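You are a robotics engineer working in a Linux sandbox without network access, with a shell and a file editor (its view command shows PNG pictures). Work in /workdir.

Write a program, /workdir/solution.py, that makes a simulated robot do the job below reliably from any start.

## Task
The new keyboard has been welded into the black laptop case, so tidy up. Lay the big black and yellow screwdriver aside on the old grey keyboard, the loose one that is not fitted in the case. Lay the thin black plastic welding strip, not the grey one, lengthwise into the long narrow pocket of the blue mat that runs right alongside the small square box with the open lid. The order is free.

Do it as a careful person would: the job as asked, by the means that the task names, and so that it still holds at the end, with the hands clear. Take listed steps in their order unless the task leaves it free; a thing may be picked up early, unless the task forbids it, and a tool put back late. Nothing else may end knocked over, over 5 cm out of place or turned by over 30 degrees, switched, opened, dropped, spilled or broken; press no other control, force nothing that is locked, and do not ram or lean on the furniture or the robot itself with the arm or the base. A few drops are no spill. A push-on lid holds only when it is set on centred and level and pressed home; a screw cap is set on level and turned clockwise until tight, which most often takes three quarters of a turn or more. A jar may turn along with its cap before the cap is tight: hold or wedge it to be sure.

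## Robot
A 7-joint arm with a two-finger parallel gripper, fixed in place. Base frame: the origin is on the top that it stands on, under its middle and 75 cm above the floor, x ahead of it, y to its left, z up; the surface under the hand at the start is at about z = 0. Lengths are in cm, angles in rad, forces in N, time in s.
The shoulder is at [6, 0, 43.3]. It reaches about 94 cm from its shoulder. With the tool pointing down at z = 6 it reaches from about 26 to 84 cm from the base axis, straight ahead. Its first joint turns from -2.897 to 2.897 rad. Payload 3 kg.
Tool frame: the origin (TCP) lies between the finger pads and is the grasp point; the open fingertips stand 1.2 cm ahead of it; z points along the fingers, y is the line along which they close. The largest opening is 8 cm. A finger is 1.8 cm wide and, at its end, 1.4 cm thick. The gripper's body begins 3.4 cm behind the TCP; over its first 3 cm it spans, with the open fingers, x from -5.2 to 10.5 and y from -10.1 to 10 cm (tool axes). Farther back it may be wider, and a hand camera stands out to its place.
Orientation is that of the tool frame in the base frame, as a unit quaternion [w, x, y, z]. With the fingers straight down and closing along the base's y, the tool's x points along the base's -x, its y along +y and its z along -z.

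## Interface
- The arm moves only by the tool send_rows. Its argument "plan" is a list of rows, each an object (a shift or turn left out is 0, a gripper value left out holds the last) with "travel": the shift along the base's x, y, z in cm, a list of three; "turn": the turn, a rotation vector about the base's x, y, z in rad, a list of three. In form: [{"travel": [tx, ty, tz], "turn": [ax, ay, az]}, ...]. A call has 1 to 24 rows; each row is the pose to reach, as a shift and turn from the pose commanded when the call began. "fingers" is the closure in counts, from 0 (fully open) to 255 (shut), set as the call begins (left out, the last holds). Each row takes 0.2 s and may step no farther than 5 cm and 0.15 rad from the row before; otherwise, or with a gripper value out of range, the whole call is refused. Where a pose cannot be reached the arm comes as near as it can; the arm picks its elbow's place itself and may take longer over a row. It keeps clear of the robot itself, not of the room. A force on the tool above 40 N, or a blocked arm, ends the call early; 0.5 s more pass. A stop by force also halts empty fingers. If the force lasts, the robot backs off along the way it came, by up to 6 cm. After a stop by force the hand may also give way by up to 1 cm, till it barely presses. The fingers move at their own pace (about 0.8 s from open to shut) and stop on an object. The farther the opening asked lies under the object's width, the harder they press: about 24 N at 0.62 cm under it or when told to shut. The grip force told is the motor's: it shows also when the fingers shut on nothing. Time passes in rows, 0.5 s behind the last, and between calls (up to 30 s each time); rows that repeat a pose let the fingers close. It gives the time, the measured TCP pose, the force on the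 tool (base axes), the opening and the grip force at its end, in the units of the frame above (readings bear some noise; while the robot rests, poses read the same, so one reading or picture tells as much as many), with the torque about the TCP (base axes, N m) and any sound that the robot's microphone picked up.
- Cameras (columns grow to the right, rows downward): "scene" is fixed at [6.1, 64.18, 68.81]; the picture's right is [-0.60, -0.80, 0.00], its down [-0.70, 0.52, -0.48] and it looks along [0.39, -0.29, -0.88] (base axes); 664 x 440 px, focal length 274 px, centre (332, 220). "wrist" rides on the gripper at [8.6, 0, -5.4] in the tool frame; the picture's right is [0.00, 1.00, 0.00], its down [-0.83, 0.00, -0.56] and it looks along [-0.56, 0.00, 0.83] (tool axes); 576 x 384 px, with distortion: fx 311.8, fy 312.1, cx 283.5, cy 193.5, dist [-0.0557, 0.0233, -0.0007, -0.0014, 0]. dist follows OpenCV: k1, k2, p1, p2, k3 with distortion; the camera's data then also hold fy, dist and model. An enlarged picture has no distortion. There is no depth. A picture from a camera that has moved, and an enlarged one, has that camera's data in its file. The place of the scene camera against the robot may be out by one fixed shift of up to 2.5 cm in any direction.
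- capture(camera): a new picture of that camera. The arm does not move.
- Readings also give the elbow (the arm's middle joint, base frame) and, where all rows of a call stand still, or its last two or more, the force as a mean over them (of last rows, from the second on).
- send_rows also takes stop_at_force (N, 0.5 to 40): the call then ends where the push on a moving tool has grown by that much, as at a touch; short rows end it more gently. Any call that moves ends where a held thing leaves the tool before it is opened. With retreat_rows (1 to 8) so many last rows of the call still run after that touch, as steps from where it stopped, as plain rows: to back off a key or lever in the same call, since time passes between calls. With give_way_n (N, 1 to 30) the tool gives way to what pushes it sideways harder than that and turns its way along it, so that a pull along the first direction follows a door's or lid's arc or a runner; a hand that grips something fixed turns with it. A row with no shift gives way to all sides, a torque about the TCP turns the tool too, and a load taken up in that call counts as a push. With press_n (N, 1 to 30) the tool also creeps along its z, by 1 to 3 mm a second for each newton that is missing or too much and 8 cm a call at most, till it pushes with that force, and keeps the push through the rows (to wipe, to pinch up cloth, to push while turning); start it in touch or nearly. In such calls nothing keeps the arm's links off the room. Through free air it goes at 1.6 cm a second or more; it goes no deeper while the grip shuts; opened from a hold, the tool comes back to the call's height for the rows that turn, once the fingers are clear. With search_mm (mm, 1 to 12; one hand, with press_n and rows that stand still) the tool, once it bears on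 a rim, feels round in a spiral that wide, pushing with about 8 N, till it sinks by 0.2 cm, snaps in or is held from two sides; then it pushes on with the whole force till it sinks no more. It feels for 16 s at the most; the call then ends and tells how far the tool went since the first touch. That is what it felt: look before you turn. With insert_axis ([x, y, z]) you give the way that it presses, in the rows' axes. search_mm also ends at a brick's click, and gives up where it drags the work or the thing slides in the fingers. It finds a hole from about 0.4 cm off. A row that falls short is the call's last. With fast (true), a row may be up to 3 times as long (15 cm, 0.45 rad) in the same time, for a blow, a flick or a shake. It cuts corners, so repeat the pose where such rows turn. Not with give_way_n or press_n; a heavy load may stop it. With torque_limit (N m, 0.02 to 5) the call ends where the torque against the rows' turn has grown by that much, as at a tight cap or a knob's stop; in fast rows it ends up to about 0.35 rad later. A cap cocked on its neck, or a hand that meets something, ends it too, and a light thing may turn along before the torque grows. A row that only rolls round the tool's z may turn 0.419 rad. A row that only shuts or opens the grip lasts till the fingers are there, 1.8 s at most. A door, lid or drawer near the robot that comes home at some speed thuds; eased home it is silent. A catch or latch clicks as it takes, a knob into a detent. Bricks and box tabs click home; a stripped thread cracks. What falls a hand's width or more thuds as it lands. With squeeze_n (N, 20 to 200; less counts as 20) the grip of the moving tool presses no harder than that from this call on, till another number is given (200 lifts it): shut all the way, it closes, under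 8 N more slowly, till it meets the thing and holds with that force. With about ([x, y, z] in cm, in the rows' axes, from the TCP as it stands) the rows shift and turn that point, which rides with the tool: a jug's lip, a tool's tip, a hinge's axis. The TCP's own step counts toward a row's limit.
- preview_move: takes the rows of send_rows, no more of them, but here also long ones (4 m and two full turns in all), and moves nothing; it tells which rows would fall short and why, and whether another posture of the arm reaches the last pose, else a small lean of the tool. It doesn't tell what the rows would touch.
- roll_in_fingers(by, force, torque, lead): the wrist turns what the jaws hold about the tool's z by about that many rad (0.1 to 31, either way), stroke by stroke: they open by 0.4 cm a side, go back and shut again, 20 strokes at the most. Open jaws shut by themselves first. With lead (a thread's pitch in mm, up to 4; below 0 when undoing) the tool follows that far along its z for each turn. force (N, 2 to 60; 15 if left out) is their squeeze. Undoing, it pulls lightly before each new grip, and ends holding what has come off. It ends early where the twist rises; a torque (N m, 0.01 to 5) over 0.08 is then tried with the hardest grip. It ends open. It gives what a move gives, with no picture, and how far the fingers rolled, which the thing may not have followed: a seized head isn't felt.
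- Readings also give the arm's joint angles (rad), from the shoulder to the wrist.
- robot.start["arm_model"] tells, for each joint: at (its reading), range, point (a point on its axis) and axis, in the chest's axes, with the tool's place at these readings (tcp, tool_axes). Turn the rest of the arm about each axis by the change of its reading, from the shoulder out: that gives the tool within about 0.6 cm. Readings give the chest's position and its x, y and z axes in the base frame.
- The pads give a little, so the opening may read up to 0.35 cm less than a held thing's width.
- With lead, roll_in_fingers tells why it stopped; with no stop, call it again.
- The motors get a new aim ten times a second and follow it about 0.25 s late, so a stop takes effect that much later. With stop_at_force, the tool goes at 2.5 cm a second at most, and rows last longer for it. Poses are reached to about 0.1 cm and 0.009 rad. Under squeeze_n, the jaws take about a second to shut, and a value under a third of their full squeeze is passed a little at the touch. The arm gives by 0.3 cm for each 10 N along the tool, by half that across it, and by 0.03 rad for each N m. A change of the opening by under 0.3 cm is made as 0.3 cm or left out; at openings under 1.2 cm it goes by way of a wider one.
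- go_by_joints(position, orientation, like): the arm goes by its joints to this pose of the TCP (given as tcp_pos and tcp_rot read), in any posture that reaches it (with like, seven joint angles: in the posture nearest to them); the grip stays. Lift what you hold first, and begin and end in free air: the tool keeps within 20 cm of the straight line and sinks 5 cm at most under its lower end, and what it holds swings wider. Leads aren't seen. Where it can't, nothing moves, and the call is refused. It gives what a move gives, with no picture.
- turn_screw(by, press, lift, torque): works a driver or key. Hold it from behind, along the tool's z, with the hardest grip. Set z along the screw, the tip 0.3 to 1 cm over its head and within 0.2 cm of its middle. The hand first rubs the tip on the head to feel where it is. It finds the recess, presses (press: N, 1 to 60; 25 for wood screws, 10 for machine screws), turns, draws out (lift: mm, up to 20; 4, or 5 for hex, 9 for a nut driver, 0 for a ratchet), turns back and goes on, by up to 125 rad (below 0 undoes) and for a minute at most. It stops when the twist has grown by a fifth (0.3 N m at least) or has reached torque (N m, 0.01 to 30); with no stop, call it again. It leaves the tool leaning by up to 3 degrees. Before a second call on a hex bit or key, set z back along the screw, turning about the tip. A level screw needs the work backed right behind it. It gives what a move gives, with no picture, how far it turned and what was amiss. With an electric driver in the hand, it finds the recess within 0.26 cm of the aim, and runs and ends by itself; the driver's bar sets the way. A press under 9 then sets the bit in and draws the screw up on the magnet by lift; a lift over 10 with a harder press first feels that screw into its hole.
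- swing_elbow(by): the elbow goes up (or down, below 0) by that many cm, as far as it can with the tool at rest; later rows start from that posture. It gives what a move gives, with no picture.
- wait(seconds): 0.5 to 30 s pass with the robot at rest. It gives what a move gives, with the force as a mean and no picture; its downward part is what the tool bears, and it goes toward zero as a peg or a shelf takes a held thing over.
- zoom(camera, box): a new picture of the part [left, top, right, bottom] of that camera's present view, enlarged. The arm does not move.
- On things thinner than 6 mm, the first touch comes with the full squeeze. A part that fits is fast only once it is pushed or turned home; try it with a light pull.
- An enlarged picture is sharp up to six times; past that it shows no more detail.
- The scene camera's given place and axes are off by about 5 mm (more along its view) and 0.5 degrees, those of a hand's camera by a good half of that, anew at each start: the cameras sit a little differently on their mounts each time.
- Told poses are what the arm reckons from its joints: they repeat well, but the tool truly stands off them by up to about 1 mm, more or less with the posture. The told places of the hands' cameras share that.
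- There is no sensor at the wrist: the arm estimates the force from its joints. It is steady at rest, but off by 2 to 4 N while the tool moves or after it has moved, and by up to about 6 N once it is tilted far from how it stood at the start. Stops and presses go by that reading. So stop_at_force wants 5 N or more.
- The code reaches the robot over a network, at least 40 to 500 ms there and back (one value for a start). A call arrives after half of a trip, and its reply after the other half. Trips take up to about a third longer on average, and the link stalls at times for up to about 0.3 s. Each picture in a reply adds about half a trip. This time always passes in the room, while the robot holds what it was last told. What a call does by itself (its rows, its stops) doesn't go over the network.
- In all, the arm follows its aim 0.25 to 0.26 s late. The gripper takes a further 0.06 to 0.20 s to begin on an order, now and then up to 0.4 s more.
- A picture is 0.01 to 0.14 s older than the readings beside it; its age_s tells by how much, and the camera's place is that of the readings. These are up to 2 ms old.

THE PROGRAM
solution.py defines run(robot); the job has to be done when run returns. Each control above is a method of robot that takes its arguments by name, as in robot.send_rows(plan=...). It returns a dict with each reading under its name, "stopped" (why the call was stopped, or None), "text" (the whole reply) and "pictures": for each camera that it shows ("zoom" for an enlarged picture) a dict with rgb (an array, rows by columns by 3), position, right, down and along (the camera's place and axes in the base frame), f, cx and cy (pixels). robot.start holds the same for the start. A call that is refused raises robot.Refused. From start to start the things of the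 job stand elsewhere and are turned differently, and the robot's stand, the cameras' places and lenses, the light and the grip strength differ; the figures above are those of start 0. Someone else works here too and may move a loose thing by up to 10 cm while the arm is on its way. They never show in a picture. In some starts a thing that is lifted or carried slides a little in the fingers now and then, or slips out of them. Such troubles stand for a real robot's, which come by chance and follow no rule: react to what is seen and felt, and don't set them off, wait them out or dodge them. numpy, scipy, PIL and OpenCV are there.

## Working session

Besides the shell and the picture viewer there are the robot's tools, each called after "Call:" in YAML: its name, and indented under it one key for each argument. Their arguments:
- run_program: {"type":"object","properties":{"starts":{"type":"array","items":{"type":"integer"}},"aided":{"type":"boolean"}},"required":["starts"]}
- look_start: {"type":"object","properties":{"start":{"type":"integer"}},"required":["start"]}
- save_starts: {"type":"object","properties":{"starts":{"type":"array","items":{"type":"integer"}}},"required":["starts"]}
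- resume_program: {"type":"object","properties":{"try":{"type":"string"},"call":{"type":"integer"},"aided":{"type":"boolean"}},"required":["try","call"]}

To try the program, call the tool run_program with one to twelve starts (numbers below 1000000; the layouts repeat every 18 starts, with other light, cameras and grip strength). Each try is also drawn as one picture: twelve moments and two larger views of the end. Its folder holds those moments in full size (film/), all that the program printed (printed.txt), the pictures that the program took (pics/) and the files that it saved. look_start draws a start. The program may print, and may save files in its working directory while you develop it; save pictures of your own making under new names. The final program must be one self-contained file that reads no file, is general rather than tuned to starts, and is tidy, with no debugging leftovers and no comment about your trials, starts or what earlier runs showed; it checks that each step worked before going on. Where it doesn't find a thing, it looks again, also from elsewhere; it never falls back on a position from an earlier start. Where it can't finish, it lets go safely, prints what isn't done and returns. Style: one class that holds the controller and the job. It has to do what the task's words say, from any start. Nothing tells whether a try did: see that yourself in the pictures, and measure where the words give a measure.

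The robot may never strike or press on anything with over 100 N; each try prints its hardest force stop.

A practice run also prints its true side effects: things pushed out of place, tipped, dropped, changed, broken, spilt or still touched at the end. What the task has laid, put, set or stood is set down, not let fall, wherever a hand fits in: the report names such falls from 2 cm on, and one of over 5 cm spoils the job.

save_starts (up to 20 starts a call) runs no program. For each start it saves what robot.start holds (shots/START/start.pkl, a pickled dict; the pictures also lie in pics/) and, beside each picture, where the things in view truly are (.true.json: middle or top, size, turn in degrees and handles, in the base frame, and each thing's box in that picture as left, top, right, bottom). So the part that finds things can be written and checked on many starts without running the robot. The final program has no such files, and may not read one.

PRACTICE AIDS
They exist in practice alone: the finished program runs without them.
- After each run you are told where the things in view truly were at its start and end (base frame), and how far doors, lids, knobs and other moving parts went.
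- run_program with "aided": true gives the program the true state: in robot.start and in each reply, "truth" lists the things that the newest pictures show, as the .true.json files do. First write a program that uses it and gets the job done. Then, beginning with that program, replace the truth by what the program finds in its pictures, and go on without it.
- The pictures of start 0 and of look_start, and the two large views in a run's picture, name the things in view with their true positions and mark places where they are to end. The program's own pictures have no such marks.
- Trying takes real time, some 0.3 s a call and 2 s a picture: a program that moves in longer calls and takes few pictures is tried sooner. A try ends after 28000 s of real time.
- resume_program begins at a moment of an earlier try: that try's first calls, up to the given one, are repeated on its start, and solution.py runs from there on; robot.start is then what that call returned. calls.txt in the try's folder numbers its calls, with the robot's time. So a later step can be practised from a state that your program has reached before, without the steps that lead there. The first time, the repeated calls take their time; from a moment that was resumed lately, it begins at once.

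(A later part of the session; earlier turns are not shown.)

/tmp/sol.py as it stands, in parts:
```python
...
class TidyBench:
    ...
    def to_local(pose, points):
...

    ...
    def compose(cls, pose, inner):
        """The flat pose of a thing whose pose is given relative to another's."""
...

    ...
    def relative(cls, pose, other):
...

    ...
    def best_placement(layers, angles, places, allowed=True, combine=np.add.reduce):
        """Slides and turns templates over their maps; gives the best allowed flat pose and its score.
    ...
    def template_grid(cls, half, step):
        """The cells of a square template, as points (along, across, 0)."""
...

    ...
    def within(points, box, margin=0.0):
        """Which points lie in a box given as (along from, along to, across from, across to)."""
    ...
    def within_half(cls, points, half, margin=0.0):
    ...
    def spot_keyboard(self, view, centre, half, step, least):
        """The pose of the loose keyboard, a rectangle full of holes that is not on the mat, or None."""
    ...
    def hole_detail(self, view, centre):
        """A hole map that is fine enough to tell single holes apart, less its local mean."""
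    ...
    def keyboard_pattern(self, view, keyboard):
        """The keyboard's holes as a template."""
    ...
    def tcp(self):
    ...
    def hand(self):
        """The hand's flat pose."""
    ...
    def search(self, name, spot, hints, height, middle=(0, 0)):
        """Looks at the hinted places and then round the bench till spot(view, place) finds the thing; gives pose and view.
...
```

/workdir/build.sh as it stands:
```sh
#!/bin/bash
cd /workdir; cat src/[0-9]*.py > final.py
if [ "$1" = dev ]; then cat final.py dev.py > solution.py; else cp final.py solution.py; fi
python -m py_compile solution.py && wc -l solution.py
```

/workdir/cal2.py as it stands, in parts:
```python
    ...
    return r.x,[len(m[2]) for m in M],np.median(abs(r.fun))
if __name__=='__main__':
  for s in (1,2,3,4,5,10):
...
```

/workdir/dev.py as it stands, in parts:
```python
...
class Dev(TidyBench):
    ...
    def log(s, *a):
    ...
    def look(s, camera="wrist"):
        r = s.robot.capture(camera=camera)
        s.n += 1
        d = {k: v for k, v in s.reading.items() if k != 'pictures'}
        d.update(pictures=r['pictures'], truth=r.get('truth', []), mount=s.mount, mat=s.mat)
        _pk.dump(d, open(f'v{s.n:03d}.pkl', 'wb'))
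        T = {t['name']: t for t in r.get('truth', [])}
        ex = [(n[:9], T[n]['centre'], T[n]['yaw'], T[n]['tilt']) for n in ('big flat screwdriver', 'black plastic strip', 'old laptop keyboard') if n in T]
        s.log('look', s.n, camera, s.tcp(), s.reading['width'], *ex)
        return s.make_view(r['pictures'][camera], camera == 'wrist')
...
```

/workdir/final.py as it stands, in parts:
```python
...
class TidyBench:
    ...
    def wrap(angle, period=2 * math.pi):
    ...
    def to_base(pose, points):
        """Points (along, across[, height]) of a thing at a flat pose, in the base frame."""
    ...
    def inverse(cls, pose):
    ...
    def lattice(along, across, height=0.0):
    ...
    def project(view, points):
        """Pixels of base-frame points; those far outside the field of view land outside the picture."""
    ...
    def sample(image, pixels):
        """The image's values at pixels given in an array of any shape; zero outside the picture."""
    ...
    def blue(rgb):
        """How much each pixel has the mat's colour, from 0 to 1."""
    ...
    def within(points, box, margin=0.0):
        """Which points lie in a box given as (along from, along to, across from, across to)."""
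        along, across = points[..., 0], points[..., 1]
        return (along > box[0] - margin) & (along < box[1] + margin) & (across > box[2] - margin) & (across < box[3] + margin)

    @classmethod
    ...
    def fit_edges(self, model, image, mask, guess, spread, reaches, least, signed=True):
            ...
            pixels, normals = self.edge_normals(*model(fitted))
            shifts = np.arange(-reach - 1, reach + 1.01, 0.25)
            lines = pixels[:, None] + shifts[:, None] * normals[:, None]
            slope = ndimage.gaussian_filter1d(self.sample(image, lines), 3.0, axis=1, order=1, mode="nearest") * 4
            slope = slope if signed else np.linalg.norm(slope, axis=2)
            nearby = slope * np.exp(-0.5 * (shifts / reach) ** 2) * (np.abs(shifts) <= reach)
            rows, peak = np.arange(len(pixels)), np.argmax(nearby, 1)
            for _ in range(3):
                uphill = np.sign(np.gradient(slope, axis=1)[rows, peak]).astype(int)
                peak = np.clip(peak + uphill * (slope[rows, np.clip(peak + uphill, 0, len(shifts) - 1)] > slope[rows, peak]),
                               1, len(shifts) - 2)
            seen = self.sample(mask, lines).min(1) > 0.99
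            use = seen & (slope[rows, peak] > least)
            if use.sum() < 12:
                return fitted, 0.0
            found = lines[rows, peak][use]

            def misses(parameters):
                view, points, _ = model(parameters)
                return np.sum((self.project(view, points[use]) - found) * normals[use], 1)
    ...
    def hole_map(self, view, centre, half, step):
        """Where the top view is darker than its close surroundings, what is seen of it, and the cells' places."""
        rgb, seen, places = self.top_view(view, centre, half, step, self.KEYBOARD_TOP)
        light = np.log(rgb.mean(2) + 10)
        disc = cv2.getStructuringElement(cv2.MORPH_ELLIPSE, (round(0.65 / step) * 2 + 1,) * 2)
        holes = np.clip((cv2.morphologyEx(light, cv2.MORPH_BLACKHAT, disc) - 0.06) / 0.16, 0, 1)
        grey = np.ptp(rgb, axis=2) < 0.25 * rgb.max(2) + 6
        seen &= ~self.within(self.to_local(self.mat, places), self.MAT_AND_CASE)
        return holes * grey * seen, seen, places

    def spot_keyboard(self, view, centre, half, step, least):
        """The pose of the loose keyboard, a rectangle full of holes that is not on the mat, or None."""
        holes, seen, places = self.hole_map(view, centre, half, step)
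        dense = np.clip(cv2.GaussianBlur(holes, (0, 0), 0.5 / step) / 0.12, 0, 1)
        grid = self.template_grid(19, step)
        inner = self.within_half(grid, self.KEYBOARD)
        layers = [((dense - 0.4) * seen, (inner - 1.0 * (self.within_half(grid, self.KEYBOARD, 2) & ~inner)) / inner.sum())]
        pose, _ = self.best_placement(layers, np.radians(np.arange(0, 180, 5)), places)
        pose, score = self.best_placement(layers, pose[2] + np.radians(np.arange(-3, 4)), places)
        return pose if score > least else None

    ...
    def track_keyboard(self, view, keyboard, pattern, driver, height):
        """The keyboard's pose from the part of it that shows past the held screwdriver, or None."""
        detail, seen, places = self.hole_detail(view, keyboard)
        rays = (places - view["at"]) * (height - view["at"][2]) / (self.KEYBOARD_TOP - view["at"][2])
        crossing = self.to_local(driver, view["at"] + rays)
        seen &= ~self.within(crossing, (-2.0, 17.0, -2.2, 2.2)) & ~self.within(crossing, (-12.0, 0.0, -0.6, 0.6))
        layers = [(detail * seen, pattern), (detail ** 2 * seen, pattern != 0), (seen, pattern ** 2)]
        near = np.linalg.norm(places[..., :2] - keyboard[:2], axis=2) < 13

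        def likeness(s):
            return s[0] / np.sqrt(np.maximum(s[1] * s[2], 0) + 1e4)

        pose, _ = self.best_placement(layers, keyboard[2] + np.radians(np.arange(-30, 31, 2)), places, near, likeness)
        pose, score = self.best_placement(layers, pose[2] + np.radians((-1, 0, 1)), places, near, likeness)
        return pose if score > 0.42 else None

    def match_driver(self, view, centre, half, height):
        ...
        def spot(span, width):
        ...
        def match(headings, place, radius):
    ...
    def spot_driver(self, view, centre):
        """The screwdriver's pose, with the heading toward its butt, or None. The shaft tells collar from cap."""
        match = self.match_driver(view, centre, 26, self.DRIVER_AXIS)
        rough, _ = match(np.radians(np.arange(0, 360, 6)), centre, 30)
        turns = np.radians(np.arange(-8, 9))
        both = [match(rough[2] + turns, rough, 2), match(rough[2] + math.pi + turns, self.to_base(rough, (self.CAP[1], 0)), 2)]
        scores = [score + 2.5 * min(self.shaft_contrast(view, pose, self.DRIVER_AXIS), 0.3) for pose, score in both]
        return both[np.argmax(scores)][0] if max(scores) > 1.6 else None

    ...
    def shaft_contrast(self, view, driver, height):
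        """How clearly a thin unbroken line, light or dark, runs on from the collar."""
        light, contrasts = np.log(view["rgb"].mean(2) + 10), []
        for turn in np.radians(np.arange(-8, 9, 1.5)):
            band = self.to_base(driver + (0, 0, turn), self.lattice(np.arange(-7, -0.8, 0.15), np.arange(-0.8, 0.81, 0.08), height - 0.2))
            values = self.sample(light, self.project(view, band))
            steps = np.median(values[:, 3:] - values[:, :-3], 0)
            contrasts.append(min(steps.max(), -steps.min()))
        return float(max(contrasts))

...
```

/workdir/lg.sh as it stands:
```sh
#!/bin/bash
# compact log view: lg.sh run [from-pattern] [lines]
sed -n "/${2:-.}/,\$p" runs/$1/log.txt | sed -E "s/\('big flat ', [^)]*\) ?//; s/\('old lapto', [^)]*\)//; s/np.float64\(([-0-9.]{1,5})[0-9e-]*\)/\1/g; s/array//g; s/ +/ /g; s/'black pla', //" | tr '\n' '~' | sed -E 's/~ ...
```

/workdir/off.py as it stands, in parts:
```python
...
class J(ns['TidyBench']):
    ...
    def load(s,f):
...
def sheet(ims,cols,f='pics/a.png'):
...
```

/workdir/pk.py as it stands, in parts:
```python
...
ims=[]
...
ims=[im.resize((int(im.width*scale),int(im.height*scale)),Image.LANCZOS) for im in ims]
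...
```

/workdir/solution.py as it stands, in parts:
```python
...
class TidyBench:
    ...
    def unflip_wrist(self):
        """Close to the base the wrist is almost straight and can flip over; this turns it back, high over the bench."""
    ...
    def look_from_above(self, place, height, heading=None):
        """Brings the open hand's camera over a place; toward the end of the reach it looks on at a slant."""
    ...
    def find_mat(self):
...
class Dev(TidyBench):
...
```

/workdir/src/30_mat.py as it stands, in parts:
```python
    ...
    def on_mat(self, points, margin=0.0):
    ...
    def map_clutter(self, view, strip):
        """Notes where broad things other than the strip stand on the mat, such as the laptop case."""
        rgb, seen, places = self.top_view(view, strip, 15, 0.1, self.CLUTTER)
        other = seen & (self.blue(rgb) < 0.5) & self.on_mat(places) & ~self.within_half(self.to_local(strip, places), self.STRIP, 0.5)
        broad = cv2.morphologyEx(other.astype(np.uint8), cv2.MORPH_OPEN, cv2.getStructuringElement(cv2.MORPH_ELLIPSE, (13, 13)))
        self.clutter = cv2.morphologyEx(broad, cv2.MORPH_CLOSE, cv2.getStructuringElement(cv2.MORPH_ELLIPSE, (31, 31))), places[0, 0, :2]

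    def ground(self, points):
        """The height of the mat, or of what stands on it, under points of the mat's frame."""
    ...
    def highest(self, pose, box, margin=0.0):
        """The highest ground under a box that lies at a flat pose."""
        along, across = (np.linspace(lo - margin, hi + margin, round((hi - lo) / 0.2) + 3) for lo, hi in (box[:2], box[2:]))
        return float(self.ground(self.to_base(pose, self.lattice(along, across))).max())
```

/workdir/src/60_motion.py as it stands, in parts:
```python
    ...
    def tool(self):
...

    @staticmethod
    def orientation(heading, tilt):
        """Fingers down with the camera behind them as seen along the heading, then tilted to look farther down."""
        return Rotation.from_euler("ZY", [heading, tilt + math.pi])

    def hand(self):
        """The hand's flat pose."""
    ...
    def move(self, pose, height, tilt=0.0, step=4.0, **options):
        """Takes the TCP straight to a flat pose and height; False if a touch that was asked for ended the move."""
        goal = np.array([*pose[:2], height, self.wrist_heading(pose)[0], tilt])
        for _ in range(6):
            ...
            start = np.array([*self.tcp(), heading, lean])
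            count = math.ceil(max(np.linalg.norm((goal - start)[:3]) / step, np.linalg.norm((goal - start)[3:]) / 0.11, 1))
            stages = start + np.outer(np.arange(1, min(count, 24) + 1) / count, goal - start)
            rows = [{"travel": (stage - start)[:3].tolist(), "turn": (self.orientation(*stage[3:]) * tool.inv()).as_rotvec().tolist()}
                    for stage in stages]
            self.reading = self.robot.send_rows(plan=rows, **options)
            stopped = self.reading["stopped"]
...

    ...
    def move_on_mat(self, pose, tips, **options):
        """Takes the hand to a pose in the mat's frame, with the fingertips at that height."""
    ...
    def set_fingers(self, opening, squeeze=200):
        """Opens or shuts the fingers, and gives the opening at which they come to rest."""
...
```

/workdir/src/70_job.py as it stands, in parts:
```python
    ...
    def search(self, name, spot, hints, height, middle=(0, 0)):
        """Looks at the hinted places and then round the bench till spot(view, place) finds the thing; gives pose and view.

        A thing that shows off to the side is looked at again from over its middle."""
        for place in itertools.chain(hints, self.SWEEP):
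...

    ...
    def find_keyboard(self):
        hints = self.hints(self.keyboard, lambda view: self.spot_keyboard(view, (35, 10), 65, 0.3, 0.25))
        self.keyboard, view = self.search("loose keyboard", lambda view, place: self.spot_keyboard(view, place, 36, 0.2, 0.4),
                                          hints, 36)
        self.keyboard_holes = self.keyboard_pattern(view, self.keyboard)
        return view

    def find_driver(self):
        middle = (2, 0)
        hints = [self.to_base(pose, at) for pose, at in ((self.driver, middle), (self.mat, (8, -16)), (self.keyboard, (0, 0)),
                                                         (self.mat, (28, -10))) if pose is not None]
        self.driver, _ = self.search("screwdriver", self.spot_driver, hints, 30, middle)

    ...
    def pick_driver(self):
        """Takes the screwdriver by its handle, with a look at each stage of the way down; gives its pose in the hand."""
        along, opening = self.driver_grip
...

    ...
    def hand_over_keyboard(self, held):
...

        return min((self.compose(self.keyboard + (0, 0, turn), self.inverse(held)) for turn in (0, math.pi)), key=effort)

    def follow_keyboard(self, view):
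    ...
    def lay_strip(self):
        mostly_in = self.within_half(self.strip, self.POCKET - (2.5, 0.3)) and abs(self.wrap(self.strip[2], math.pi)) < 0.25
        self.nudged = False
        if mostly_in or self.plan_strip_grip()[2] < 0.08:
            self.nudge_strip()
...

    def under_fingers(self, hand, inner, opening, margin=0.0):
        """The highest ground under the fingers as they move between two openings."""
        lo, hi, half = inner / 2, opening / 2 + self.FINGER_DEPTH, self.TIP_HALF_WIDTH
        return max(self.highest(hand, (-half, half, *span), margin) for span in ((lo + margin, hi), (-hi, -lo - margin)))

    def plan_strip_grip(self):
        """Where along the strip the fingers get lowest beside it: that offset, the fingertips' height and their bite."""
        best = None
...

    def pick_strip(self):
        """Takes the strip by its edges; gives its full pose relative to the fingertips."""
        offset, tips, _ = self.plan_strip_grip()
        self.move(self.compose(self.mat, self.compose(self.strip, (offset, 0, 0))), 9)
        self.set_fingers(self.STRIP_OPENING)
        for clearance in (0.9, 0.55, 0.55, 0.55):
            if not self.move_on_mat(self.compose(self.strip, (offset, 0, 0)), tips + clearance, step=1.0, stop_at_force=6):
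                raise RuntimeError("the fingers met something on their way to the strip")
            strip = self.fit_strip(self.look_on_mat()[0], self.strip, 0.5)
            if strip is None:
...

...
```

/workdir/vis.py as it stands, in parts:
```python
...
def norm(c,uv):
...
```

```bash
cd /workdir; ./lg.sh 015_start18 "\[59\]\|\[6[0-9]\]" 70
```

```text
[62] look 11 wrist [29.18 51.42 26.69] 7.97 ([37.8, 8.2, 0.7], 74.0, 0) 
[62] spot_keyboard [27.2 47.65 0.09]
[62] spot_driver [27.4 47.45 0.05]
[62] driver_is_laid True
[68] look 12 wrist [40.82 6.2 13.67] 7.97 ([37.8, 8.2, 0.7], 74.0, 0) 
 share 0.92[68] fit_strip [ 5.87 -1.11 -0.28 0.69 -0. ]
[68] strip_is_laid False
[68] plan_strip_grip (0.400, 0.6, 0.199)
[68] plan_strip_grip (0.400, 0.6, 0.199)
[77] set_fingers 2.22
[81] on_mat [ 6.25 -1.22 -0.28 1.5 ] miss [-0. -0.04 -0. 0.01] [-0.7, -2.4, 1.9]
[81] look 13 wrist [38.02 8.52 2.69] 2.22 ([37.8, 8.2, 0.7], 74.0, 0) 
 share 0.95[81] fit_strip [ 5.85 -1.1 -0.28 0.71 -0. ]
[81] plan_strip_grip (0.500, 0.6, 0.199)
[84] on_mat [ 6.33 -1.24 -0.28 1.15] miss [-0.02 -0.01 0. -0.03] [-0.4, -1.3, 2.1]
[84] look 14 wrist [38.08 8.65 2.28] 2.22 ([37.8, 8.2, 0.7], 74.0, 0) 
 share 0.96[84] fit_strip [ 5.84 -1.09 -0.28 0.71 -0. ]
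[84] plan_strip_grip (0.500, 0.6, 0.199)
[88] touch [38.07 8.65 1.81] [-0.4, -1.8, 2.4]
[88] on_mat [ 6.32 -1.24 -0.28 0.61] miss [-0.01 -0.02 -0. 0.04] [-0.4, -1.8, 2.4]
[91] set_fingers 1.66
[91] pick_strip [-0.5 0. 0. 0.05 0. ]
Trouble: stopped in row 4: the held thing left the tool; the commanded pose is now the measured one
[98] set_fingers 2.4
[98] release (([37.52, 5.79, 2.65]), (([ 3.45, -0.72, -0.15]), 1.487))
[103] look 15 wrist [41.44 7.22 13.66] 8.0 ([37.7, 6.8, 0.7], 77.0, 0) 
 share 0.92[103] fit_strip [ 4.48 -1. -0.23 0.67 0. ]
[103] strip_is_laid False
[103] plan_strip_grip (1.300, 0.6, 0.199)
[103] plan_strip_grip (1.300, 0.6, 0.199)
[112] set_fingers 2.25
[116] on_mat [ 5.75 -1.29 -0.23 1.5 ] miss [ 0.01 -0.03 -0. -0.01] [0.3, -2.3, 1.7]
[116] look 16 wrist [38.08 8.05 2.7 ] 2.25 ([37.7, 6.8, 0.7], 77.0, 0) 
 share 0.97[116] fit_strip [ 4.47 -0.98 -0.22 0.7 -0. ]
[116] plan_strip_grip (1.300, 0.6, 0.199)
[118] on_mat [ 5.74 -1.27 -0.22 1.15] miss [ 0. -0.04 0. 0.02] [-0.2, -1.9, 2.2]
[118] look 17 wrist [38.13 8.06 2.34] 2.25 ([37.7, 6.8, 0.7], 77.0, 0) 
 share 0.98[118] fit_strip [ 4.48 -0.98 -0.22 0.71 -0. ]
[118] plan_strip_grip (1.300, 0.6, 0.199)
[123] on_mat [ 5.74 -1.27 -0.22 0.61] miss [-0.02 0.01 -0.01 0.04] [-0.7, -4.9, 8.1]
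[126] set_fingers 1.66
[126] pick_strip [-1.28 0. 0. 0.05 0. ]
[133] on_mat [ 1.28 -0.25 0. 1.25] miss [0.02 0.05 0. 0. ] [1.2, -2.0, -0.9]
[133] look 18 wrist [37. 3.62 2.41] 1.66 ([37.0, 2.3, 1.3], 90.0, 2) 
 share 0.99[133] fit_strip [-0.02 -0.29 -0. 1.3 -0.02]
[138] on_mat [ 1.31 -0.12 0. 0.86] miss [-0.04 -0.01 -0. 0.03] [0.0, -1.3, -0.2]
[140] set_fingers 2.46
[140] release (([36.96, 3.6 , 2.05]), (([ 1.27, -0.13, 0. ]), 0.886))
[148] look 19 wrist [41.02 4.31 13.69] 8.0 ([37.0, 2.2, 0.3], 90.0, 0) 
 share 1.00[148] fit_strip [-0.06 -0.26 -0. 0.28 0. ]
[148] strip_is_laid True
[154] look 20 wrist [29.37 51.06 26.72] 8.0 ([37.0, 2.2, 0.3], 90.0, 0) 
[154] spot_keyboard [27.4 47.65 0.09]
[154] spot_driver [27.4 47.45 0.05]
[154] driver_is_laid True
Done: the screwdriver on the loose keyboard
Done: the black strip in the long pocket
```

```bash
cd /workdir; for i in 20 22 23; do grep -B2 track_keyboard runs/015_start$i/log.txt | grep -E "look|track_key" | cut -c1-75; done; cat pk.py; python - <<'E'
from off import *
j=J(); ims=[]
for f in ['runs/015_start20/v005.pkl','runs/015_start20/v010.pkl','runs/015_start20/v011.pkl','runs/015_start20/v012.pkl','runs/015_start22/v010.pkl','runs/015_start23/v010.pkl']:
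    v=j.load(f); ims.append(v['rgb'].astype(np.uint8))
sheet(ims,3)
E
```

```text
[35] look 10 wrist [48.04 48.96  3.98] 2.94 ('big flat ', [43.4, 48.7, 3.7]
[35]    track_keyboard [51.3  49.    0.05]
[40] look 11 wrist [55.67 49.24  3.98] 2.94 ('big flat ', [51.0, 48.9, 3.7]
[40]    track_keyboard [43.7  48.6   0.05]
[46] look 12 wrist [48.21 48.86  4.04] 2.94 ('big flat ', [43.5, 48.6, 3.8]
[46]    track_keyboard [45.55 48.65  0.03]
[37] look 10 wrist [51.72 47.75  4.01] 2.94 ('big flat ', [47.1, 48.1, 3.9]
[37]    track_keyboard [45.3  48.1  -0.03]
[43] look 11 wrist [49.49 47.94  3.93] 2.94 ('big flat ', [44.9, 48.3, 3.8]
[43]    track_keyboard [47.3  48.   -0.03]
[48] look 10 wrist [28.92 47.54  4.03] 2.99 ('big flat ', [24.2, 46.4, 3.8]
[48]    track_keyboard [22.75 46.25  0.23]
import sys,pickle
from PIL import Image
out,cols,scale,d=sys.argv[1],int(sys.argv[2]),float(sys.argv[3]),sys.argv[4]
ims=[]
for n in sys.argv[5:]:
    p=pickle.load(open(f'{d}/{n}.pkl','rb'))['pictures']
    ims.append(Image.fromarray(list(p.values())[-1]['rgb']))
ims=[im.resize((int(im.width*scale),int(im.height*scale)),Image.LANCZOS) for im in ims]
w=max(i.width for i in ims);h=max(i.height for i in ims)
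M=Image.new('RGB',(cols*w,h*((len(ims)+cols-1)//cols)))
for i,im in enumerate(ims): M.paste(im,((i%cols)*w,(i//cols)*h))
M.save(out)
```

View /workdir/pics/a.png

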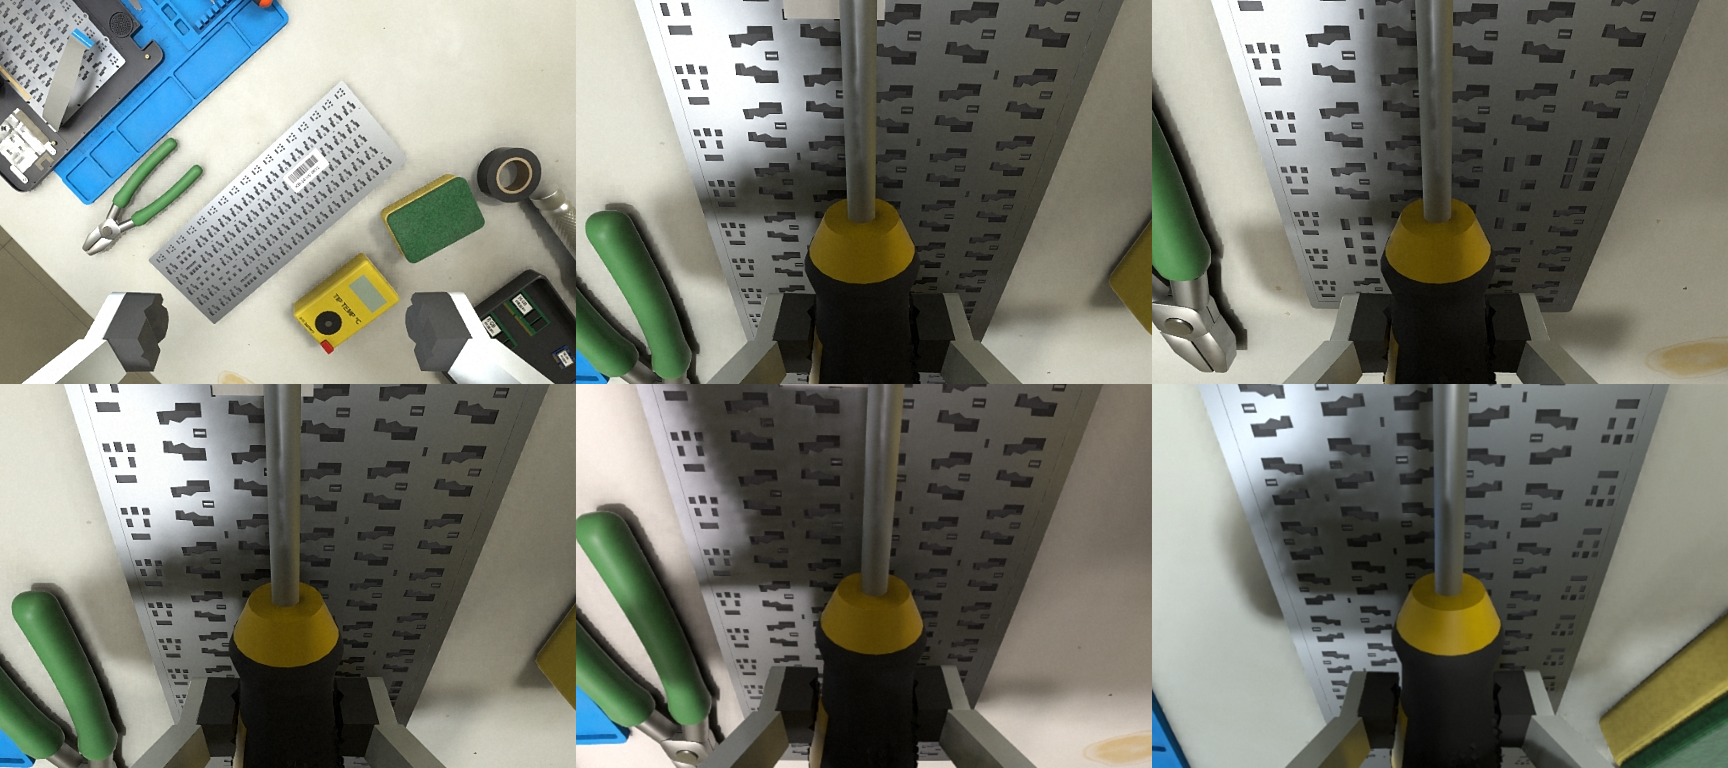

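```bash
cd /workdir; cat > k1.py <<'E'
from off import *
import re,os
def cases():
    for d in sorted(glob.glob('runs/0[01][0-9]_start*')):
        if not os.path.exists(d+'/log.txt') or int(d[5:8])<9: continue
        n=None;ref=None;cam=None
        for l in open(d+'/log.txt'):
            m=re.search(r'look (\d+) (\w+)',l)
            if m: n=int(m[1]);cam=m[2]
            m=re.search(r'spot_keyboard \[(.*)\]',l)
            if m and cam=='wrist': ref=(n,np.array(m[1].split(),float))
            if 'track_keyboard' in l and ref: yield d,ref,n
if __name__=='__main__':
  j=J()
  for d,(rn,kb),n in cases():
    try:
        v0=j.load(f'{d}/v{rn:03d}.pkl'); kb=j.spot_keyboard(v0,kb,36,0.2,0.4); pat=j.keyboard_pattern(v0,kb)
        v=j.load(f'{d}/v{n:03d}.pkl')
    except Exception as e: print(d,e); continue
    T=v['truth'].get('old laptop keyboard'); T0=v0['truth'].get('old laptop keyboard')
    moved=np.subtract(T['centre'],T0['centre'])[:2] if T and T0 else None
    drv=j.compose(j.hand(),(-4.5,0,0)); h=j.tcp()[2]-0.2
    detail,seen,places=j.hole_detail(v,kb)
    rays=(places-v['at'])*(h-v['at'][2])/(j.KEYBOARD_TOP-v['at'][2])
    cr=j.to_local(drv,v['at']+rays)
    seen&=~j.within(cr,(-2,17,-2.2,2.2))&~j.within(cr,(-12,0,-.6,.6))
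    wide=j.within_half(j.template_grid(18,j.FINE),(18,7))
    out=[]
    for name,mask in (('old',pat!=0),('wide',wide)):
        layers=[(detail*seen,pat),(detail**2*seen,mask),(seen,pat**2)]
        lk=lambda s:s[0]/np.sqrt(np.maximum(s[1]*s[2],0)+1e4)
        dist=np.linalg.norm(places[...,:2]-kb[:2],axis=2)
        A=kb[2]+np.radians(np.arange(-3,4,1))
        p0,s0=j.best_placement(layers,A,places,dist<0.8,lk)
        p1,s1=j.best_placement(layers,A,places,(dist>1.2)&(dist<13),lk)
        out.append(f'{name} same {s0:.2f} other {s1:.2f} at {np.round(j.relative(kb,p1)[:2],1)}')
    print(d[5:],n,'moved',None if moved is None else np.round(moved,1),*out,sep=' | ',flush=True)
E
python k1.py
```

```text
010_start2 | 10 | moved | [0. 0.] | old same 0.56 other 0.53 at [ 1.9 -0. ] | wide same 0.56 other 0.52 at [ 1.9 -0. ]
011_start1 | 10 | moved | [0. 0.] | old same 0.65 other 0.60 at [-5.7  0. ] | wide same 0.64 other 0.59 at [-5.7  0. ]
011_start10 | 10 | moved | [0. 0.] | old same 0.52 other 0.53 at [-1.9  0.1] | wide same 0.52 other 0.52 at [-1.9  0.1]
011_start4 | 10 | moved | [0. 0.] | old same 0.59 other 0.57 at [-1.9  0.1] | wide same 0.57 other 0.55 at [-1.9  0.1]
011_start5 | 10 | moved | [0. 0.] | old same 0.64 other 0.64 at [2.1 0.1] | wide same 0.62 other 0.61 at [2.1 0.1]
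011_start6 | 10 | moved | [0. 0.] | old same 0.60 other 0.59 at [-1.6  0.1] | wide same 0.59 other 0.57 at [-1.6  0.1]
015_start18 | 10 | moved | [0. 0.] | old same 0.63 other 0.61 at [-1.9  0.1] | wide same 0.62 other 0.59 at [-1.9  0.1]
015_start19 | 10 | moved | [0. 0.] | old same 0.61 other 0.58 at [1.9 0.1] | wide same 0.61 other 0.57 at [1.9 0.1]
015_start20 | 10 | moved | [0. 0.] | old same 0.53 other 0.53 at [ 7.7 -0.2] | wide same 0.53 other 0.53 at [ 7.7 -0.2]
015_start20 | 11 | moved | [0. 0.] | old same 0.62 other 0.54 at [12.4 -0.3] | wide same 0.61 other 0.53 at [12.4 -0.3]
015_start20 | 12 | moved | [0. 0.] | old same 0.55 other 0.55 at [ 2.  -0.2] | wide same 0.55 other 0.55 at [ 2.  -0.2]
015_start21 | 10 | moved | [0. 0.] | old same 0.56 other 0.55 at [-1.8 -0.3] | wide same 0.55 other 0.54 at [-1.8 -0.3]
015_start22 | 10 | moved | [0. 0.] | old same 0.52 other 0.53 at [-1.9  0.1] | wide same 0.51 other 0.50 at [-1.9  0.1]
015_start22 | 11 | moved | [0. 0.] | old same 0.53 other 0.46 at [ 2. -0.] | wide same 0.52 other 0.45 at [-1.9  0.1]
015_start23 | 10 | moved | [0. 0.] | old same 0.62 other 0.63 at [-1.8  0.2] | wide same 0.57 other 0.57 at [-1.8  0.2]
015_start24 | 10 | moved | [0. 0.] | old same 0.56 other 0.54 at [ 4.1 -0.1] | wide same 0.55 other 0.53 at [ 4.1 -0.1]
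015_start25 | 10 | moved | [0. 0.] | old same 0.61 other 0.56 at [ 1.6 -0.3] | wide same 0.61 other 0.55 at [-5.9 -0.1]
```

```bash
cd /workdir; cp -r src src_v1; python - <<'E'
import re
def sub(f,a,b):
    s=open(f).read(); assert s.count(a)==1,(f,a,s.count(a)); open(f,'w').write(s.replace(a,b))
f='src/20_camera.py'
sub(f,'''        along, across = points[..., 0], points[..., 1]
        return (along > box[0] - margin) & (along < box[1] + margin) & (across > box[2] - margin) & (across < box[3] + margin)
''','''        lengthwise = (points[..., 0] > box[0] - margin) & (points[..., 0] < box[1] + margin)
        return lengthwise & (points[..., 1] > box[2] - margin) & (points[..., 1] < box[3] + margin)
''')
sub(f,'''                uphill = np.sign(np.gradient(slope, axis=1)[rows, peak]).astype(int)
                peak = np.clip(peak + uphill * (slope[rows, np.clip(peak + uphill, 0, len(shifts) - 1)] > slope[rows, peak]),
                               1, len(shifts) - 2)
''','''                uphill = np.sign(np.gradient(slope, axis=1)[rows, peak]).astype(int)
                beside = np.clip(peak + uphill, 1, len(shifts) - 2)
                peak = np.where(slope[rows, beside] > slope[rows, peak], beside, peak)
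''')
f='src/30_mat.py'
sub(f,'''        other = seen & (self.blue(rgb) < 0.5) & self.on_mat(places) & ~self.within_half(self.to_local(strip, places), self.STRIP, 0.5)
        broad = cv2.morphologyEx(other.astype(np.uint8), cv2.MORPH_OPEN, cv2.getStructuringElement(cv2.MORPH_ELLIPSE, (13, 13)))
        self.clutter = cv2.morphologyEx(broad, cv2.MORPH_CLOSE, cv2.getStructuringElement(cv2.MORPH_ELLIPSE, (31, 31))), places[0, 0, :2]
''','''        other = seen & (self.blue(rgb) < 0.5) & self.on_mat(places)
        other &= ~self.within_half(self.to_local(strip, places), self.STRIP, 0.5)
        broad = cv2.morphologyEx(other.astype(np.uint8), cv2.MORPH_OPEN, self.disc(6))
        self.clutter = cv2.morphologyEx(broad, cv2.MORPH_CLOSE, self.disc(15)), places[0, 0, :2]
''')
sub(f,'''        along, across = (np.linspace(lo - margin, hi + margin, round((hi - lo) / 0.2) + 3) for lo, hi in (box[:2], box[2:]))
''','''        along, across = (np.linspace(low - margin, high + margin, round((high - low) / 0.2) + 3)
                         for low, high in (box[:2], box[2:]))
''')
f='src/20_camera.py'
sub(f,'''    @staticmethod
    def mean_over(cells):''','''    @staticmethod
    def disc(radius):
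        return cv2.getStructuringElement(cv2.MORPH_ELLIPSE, (2 * radius + 1, 2 * radius + 1))

    @staticmethod
    def mean_over(cells):''')
f='src/50_driver.py'
sub(f,'''        disc = cv2.getStructuringElement(cv2.MORPH_ELLIPSE, (round(0.65 / step) * 2 + 1,) * 2)
        holes = np.clip((cv2.morphologyEx(light, cv2.MORPH_BLACKHAT, disc) - 0.06) / 0.16, 0, 1)
''','''        dips = cv2.morphologyEx(light, cv2.MORPH_BLACKHAT, self.disc(round(0.65 / step)))
        holes = np.clip((dips - 0.06) / 0.16, 0, 1)
''')
sub(f,'''        layers = [((dense - 0.4) * seen, (inner - 1.0 * (self.within_half(grid, self.KEYBOARD, 2) & ~inner)) / inner.sum())]
''','''        border = self.within_half(grid, self.KEYBOARD, 2) & ~inner
        layers = [((dense - 0.4) * seen, (1.0 * inner - border) / inner.sum())]
''')
sub(f,'''        """The keyboard's pose from the part of it that shows past the held screwdriver, or None."""
''','''        """The keyboard's pose from the part of it that shows past the held screwdriver, or None.

        Its holes repeat from key to key, so of nearly equal matches the one where it lay before is taken."""
''')
sub(f,'''        near = np.linalg.norm(places[..., :2] - keyboard[:2], axis=2) < 13

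        def likeness(s):
            return s[0] / np.sqrt(np.maximum(s[1] * s[2], 0) + 1e4)

        pose, _ = self.best_placement(layers, keyboard[2] + np.radians(np.arange(-30, 31, 2)), places, near, likeness)
        pose, score = self.best_placement(layers, pose[2] + np.radians((-1, 0, 1)), places, near, likeness)
        return pose if score > 0.42 else None
''','''        shift = np.linalg.norm(places[..., :2] - keyboard[:2], axis=2)

        def likeness(s):
            return s[0] / np.sqrt(np.maximum(s[1] * s[2], 0) + 1e4) + 0.05 * (shift < 0.8)

        headings = keyboard[2] + np.radians(np.arange(-30, 31, 2))
        pose, _ = self.best_placement(layers, headings, places, shift < 13, likeness)
        pose, score = self.best_placement(layers, pose[2] + np.radians((-1, 0, 1)), places, shift < 13, likeness)
        return pose if score > 0.42 else None
''')
sub(f,'''        both = [match(rough[2] + turns, rough, 2), match(rough[2] + math.pi + turns, self.to_base(rough, (self.CAP[1], 0)), 2)]
''','''        other_end = self.to_base(rough, (self.CAP[1], 0))
        both = [match(rough[2] + turns, rough, 2), match(rough[2] + math.pi + turns, other_end, 2)]
''')
sub(f,'''        for turn in np.radians(np.arange(-8, 9, 1.5)):
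            band = self.to_base(driver + (0, 0, turn), self.lattice(np.arange(-7, -0.8, 0.15), np.arange(-0.8, 0.81, 0.08), height - 0.2))
            values = self.sample(light, self.project(view, band))
''','''        band = self.lattice(np.arange(-7, -0.8, 0.15), np.arange(-0.8, 0.81, 0.08), height - 0.2)
        for turn in np.radians(np.arange(-8, 9, 1.5)):
            values = self.sample(light, self.project(view, self.to_base(driver + (0, 0, turn), band)))
''')
f='src/60_motion.py'
sub(f,'''            count = math.ceil(max(np.linalg.norm((goal - start)[:3]) / step, np.linalg.norm((goal - start)[3:]) / 0.11, 1))
            stages = start + np.outer(np.arange(1, min(count, 24) + 1) / count, goal - start)
            rows = [{"travel": (stage - start)[:3].tolist(), "turn": (self.orientation(*stage[3:]) * tool.inv()).as_rotvec().tolist()}
                    for stage in stages]
''','''            way = goal - start
            count = math.ceil(max(np.linalg.norm(way[:3]) / step, np.linalg.norm(way[3:]) / 0.11, 1))
            rows = [{"travel": part[:3].tolist(),
                     "turn": (self.orientation(*(start + part)[3:]) * tool.inv()).as_rotvec().tolist()}
                    for part in np.outer(np.arange(1, min(count, 24) + 1) / count, way)]
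''')
f='src/70_job.py'
sub(f,'''        """Looks at the hinted places and then round the bench till spot(view, place) finds the thing; gives pose and view.

        A thing that shows off to the side is looked at again from over its middle."""''','''        """Looks at the hinted places and then round the bench till spot(view, place) finds the thing.

        A thing that shows off to the side is looked at again from over its middle. Gives its pose and the view."""''')
sub(f,'''        hints = self.hints(self.keyboard, lambda view: self.spot_keyboard(view, (35, 10), 65, 0.3, 0.25))
        self.keyboard, view = self.search("loose keyboard", lambda view, place: self.spot_keyboard(view, place, 36, 0.2, 0.4),
                                          hints, 36)
''','''        hints = self.hints(self.keyboard, lambda view: self.spot_keyboard(view, (35, 10), 65, 0.3, 0.25))
        self.keyboard, view = self.search("loose keyboard", self.spot_keyboard, hints, 36)
''')
sub('src/50_driver.py','def spot_keyboard(self, view, centre, half, step, least):','def spot_keyboard(self, view, centre, half=36, step=0.2, least=0.4):')
sub(f,'''        hints = [self.to_base(pose, at) for pose, at in ((self.driver, middle), (self.mat, (8, -16)), (self.keyboard, (0, 0)),
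                                                         (self.mat, (28, -10))) if pose is not None]
''','''        likely = ((self.driver, middle), (self.mat, (8, -16)), (self.keyboard, (0, 0)), (self.mat, (28, -10)))
        hints = [self.to_base(pose, place) for pose, place in likely if pose is not None]
''')
sub(f,'''        """Takes the screwdriver by its handle, with a look at each stage of the way down; gives its pose in the hand."""''','''        """Takes the screwdriver by its handle, with a look at each stage down; gives its pose in the hand."""''')
sub(f,'''        return min((self.compose(self.keyboard + (0, 0, turn), self.inverse(held)) for turn in (0, math.pi)), key=effort)
''','''        poses = [self.compose(self.keyboard + (0, 0, turn), self.inverse(held)) for turn in (0, math.pi)]
        return min(poses, key=effort)
''')
sub(f,'''        mostly_in = self.within_half(self.strip, self.POCKET - (2.5, 0.3)) and abs(self.wrap(self.strip[2], math.pi)) < 0.25
        self.nudged = False
        if mostly_in or''','''        lengthwise = abs(self.wrap(self.strip[2], math.pi)) < 0.25
        mostly_in = lengthwise and self.within_half(self.strip, self.POCKET - (2.5, 0.3))
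        self.nudged = False
        if mostly_in or''')
sub(f,'''        lo, hi, half = inner / 2, opening / 2 + self.FINGER_DEPTH, self.TIP_HALF_WIDTH
        return max(self.highest(hand, (-half, half, *span), margin) for span in ((lo + margin, hi), (-hi, -lo - margin)))
''','''        near, far, half = inner / 2 + margin, opening / 2 + self.FINGER_DEPTH, self.TIP_HALF_WIDTH
        return max(self.highest(hand, (-half, half, *span), margin) for span in ((near, far), (-far, -near)))
''')
sub(f,'''        """Where along the strip the fingers get lowest beside it: that offset, the fingertips' height and their bite."""''','''        """Where along the strip the fingers get lowest beside it: that offset, the tips' height and their bite."""''')
sub(f,'''        offset, tips, _ = self.plan_strip_grip()
        self.move(self.compose(self.mat, self.compose(self.strip, (offset, 0, 0))), 9)
        self.set_fingers(self.STRIP_OPENING)
        for clearance in (0.9, 0.55, 0.55, 0.55):
            if not self.move_on_mat(self.compose(self.strip, (offset, 0, 0)), tips + clearance, step=1.0, stop_at_force=6):
''','''        offset, tips, _ = self.plan_strip_grip()
        grip = self.compose(self.strip, (offset, 0, 0))
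        self.move(self.compose(self.mat, grip), 9)
        self.set_fingers(self.STRIP_OPENING)
        for clearance in (0.9, 0.55, 0.55, 0.55):
            if not self.move_on_mat(grip, tips + clearance, step=1.0, stop_at_force=6):
''')
E
awk 'length>120 {print FILENAME": "FNR": "length": "$0}' src/*.py; ./build.sh; python - <<'E'
import re
s=open('/workdir/final.py').read()
for n in set(re.findall(r'def (\w+)',s))|set(re.findall(r'\b([A-Z][A-Z_]{2,})\b',s)):
    if len(re.findall(r'\b'+n+r'\b',s))<2: print('once',n)
E
python -m pyflakes final.py 2>&1 | head
```

```text
998 solution.py
once MORPH_OPEN
once MORPH_ELLIPSE
once MORPH_CLOSE
once __init__
once TCP
once MORPH_BLACKHAT
once BORDER_CONSTANT
once INTER_LINEAR
python3.13: No module named pyflakes
```

```bash
cd /workdir; ./build.sh dev; cat >> solution.py <<'E'

def run(robot):
    d = Dev(robot)
    d.find_mat()
    for extra in (math.pi/2, 1.9, -1.5):
        d.move(d.compose(d.mat, (-7, 0, extra)), 9)
        d.log(d.reading['joint angles'])
        d.look_from_above(d.to_base(d.mat, (4,0)), 23, d.mat[2]-math.pi/2)
        d.log(d.reading['joint angles'])
    d.unflip_wrist()
    d.log(d.reading['joint angles'], d.tcp(), d.hand(), d.reading['stopped'])
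    d.reading = robot.go_by_joints(position=[45,0,28], orientation=np.roll(d.orientation(0,0).as_quat(),1).tolist(), like=[0,0.1,0,2.35,2.8,-0.65,-2.8])
    d.log(d.reading['joint angles'], d.tcp(), d.hand(), d.reading['stopped'])
    d.look_from_above(d.to_base(d.mat, (4,0)), 23, d.mat[2]-math.pi/2)
    d.log(d.reading['joint angles'], d.tcp(), d.hand(), d.reading['stopped'])
E
```

```text
1050 solution.py
```

Call:
run_program:
  starts: [3]
  aided: true

```text
start 3: the program ran to its end; ended at 48 s after 21 calls; force stops 0; side effects: none; picture: runs/016_start3/film.png
truly, at the start (base frame, cm): big flat screwdriver middle [53.7, 4.0, 2.0], turned -115.0 degrees; old laptop keyboard middle [21.5, 39.7, 0.3], turned -176.0 degrees; black plastic strip middle [37.8, 3.2, 0.7], turned 74.0 degrees; long mat pocket top [36.7, -2.7, 0.2], turned 90.0 degrees; laptop top case middle [52.9, 6.0, 0.6], turned 90.0 degrees; new laptop keyboard middle [49.8, 5.7, 0.6], turned 90.0 degrees; keyboard flat lead end middle [48.0, 18.6, 3.3], turned to -0.0 degrees (shut -25.0, open 150.0); keyboard flat lead middle [53.3, 20.4, 2.8], turned to -0.1 degrees (shut -25.0, open 150.0); silicone repair mat middle [44.3, 6.7, 0.4], turned 90.0 degrees; steel pry tool middle [39.6, 9.4, 0.4], turned 88.0 degrees; grey plastic strip middle [31.8, 4.2, 0.6], turned 83.0 degrees; tweezers arm middle [33.0, 14.6, 1.1], turned to -0.0 degrees (shut 0.0, open 3.0); green soldering iron middle [53.9, -20.0, 1.4], turned 108.0 degrees; pliers middle [55.1, 32.3, 0.8], turned 2.0 degrees; second parts box lid middle [32.0, -6.6, 0.9], turned to -0.0 degrees (shut 0.0, open 186.0); first parts box lid middle [32.0, -11.1, 0.9], turned to -0.0 degrees (shut 0.0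, open 186.0)
truly, at the end (base frame, cm): big flat screwdriver middle [53.7, 4.0, 2.0], turned -115.0 degrees; old laptop keyboard middle [21.5, 39.7, 0.3], turned -176.0 degrees; black plastic strip middle [37.8, 3.2, 0.7], turned 74.0 degrees; long mat pocket top [36.7, -2.7, 0.2], turned 90.0 degrees; silicone repair mat middle [44.3, 6.7, 0.4], turned 90.0 degrees; steel pry tool middle [39.6, 9.4, 0.4], turned 88.0 degrees; plastic chip middle [35.5, 8.4, 0.3], turned 98.0 degrees; grey plastic strip middle [31.8, 4.2, 0.6], turned 83.0 degrees; new laptop keyboard middle [49.8, 5.7, 0.6], turned 90.0 degrees; second parts box lid middle [32.0, -6.6, 0.9], turned to -0.0 degrees (shut 0.0, open 186.0); first parts box lid middle [32.0, -11.1, 0.9], turned to -0.0 degrees (shut 0.0, open 186.0); laptop top case middle [52.9, 6.0, 0.6], turned 90.0 degrees; tweezers arm middle [33.0, 14.6, 1.1], turned to -0.0 degrees (shut 0.0, open 3.0); steel tweezers middle [33.0, 15.1, 0.6], turned 86.0 degrees; third parts box lid middle [25.0, -2.5, 0.5], turned to 185.6 degrees (shut 0.0, open 186.0); keyboard flat lead end middle [48.0, 18.6, 3.3], turned to -0.0 degrees (shut -25.0, open 150.0)
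truly, parts that move: keyboard flat lead end turns from -25 (shut) to 150 (open) degrees: -0 at the start, -0 to -0 on the way, -0 at the end; keyboard flat lead turns from -25 (shut) to 150 (open) degrees: -0.1 at the start, -0.1 to -0.1 on the way, -0.1 at the end; tweezers arm turns from 0 (shut) to 3 (open) degrees: -0 at the start, -0 to -0 on the way, -0 at the end; second parts box lid turns from 0 (shut) to 186 (open) degrees: -0 at the start, -0 to -0 on the way, -0 at the end; first parts box lid turns from 0 (shut) to 186 (open) degrees: -0 at the start, -0 to -0 on the way, -0 at the end; third parts box lid turns from 0 (shut) to 186 (open) degrees: 185.6 at the start, 185.6 to 185.6 on the way, 185.6 at the end
[0] look 1 scene [55.67  5.8  22.92] 8.0 ('big flat ', [53.7, 4.0, 2.0], -115.0, 17) ('black pla', [37.8, 3.2, 0.7], 74.0, 0) ('old lapto', [21.5, 39.7, 0.3], -176.0, 0)
[0]    spot_mat [37.   -3.    1.57]
[2] look 2 wrist [45.05  4.39 28.77] 8.0 ('big flat ', [53.7, 4.0, 2.0], -115.0, 17) ('black pla', [37.8, 3.2, 0.7], 74.0, 0) ('old lapto', [21.5, 39.7, 0.3], -176.0, 0)
      share 1.00[2]    calibrate [ 0.04  0.16  0.22 -0.  ]
[2] look 3 wrist [45.05  4.39 28.77] 8.0 ('big flat ', [53.7, 4.0, 2.0], -115.0, 17) ('black pla', [37.8, 3.2, 0.7], 74.0, 0) ('old lapto', [21.5, 39.7, 0.3], -176.0, 0)
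[2]    spot_mat [36.5  -3.    1.57]
      share 1.00[2]    fit_pocket [36.7  -2.81  1.57  0.07]
[11] [-0.033, 0.578, -0.482, 2.508, -1.963, -0.276, -1.613]
[20] [-0.182, 0.382, 0.192, 2.447, -0.079, 0.918, 0.087]
[27] [-0.195, 0.581, -0.234, 2.372, -2.588, -0.239, -1.03]
[35] [0.038, 0.38, -0.012, 2.442, 0.026, 0.922, 0.005]
[37] [-0.295, 0.414, -0.03, 2.861, -0.075, -0.134, -0.318]
[40] [0.017, 0.377, 0.01, 2.445, 0.017, 0.915, 0.014]
[43]    unflip_wrist None
[43] [0.021, -0.112, 0.012, 2.649, -0.002, 0.606, 0.009] [48.02  1.4  28.01] [48.02  1.4   0.03] None
[46] [-1.407, -1.349, 1.428, 2.621, 1.335, 1.45, -0.888] [45.02 -0.01 27.93] [45.02 -0.01 -0.  ] None
[48] [-1.707, -1.354, 1.854, 2.339, 1.159, 1.623, -0.813] [40.7   1.19 13.78] [40.7   1.19  0.  ] None
```

```bash
cd /workdir; ./build.sh dev
```

```text
1050 solution.py
```

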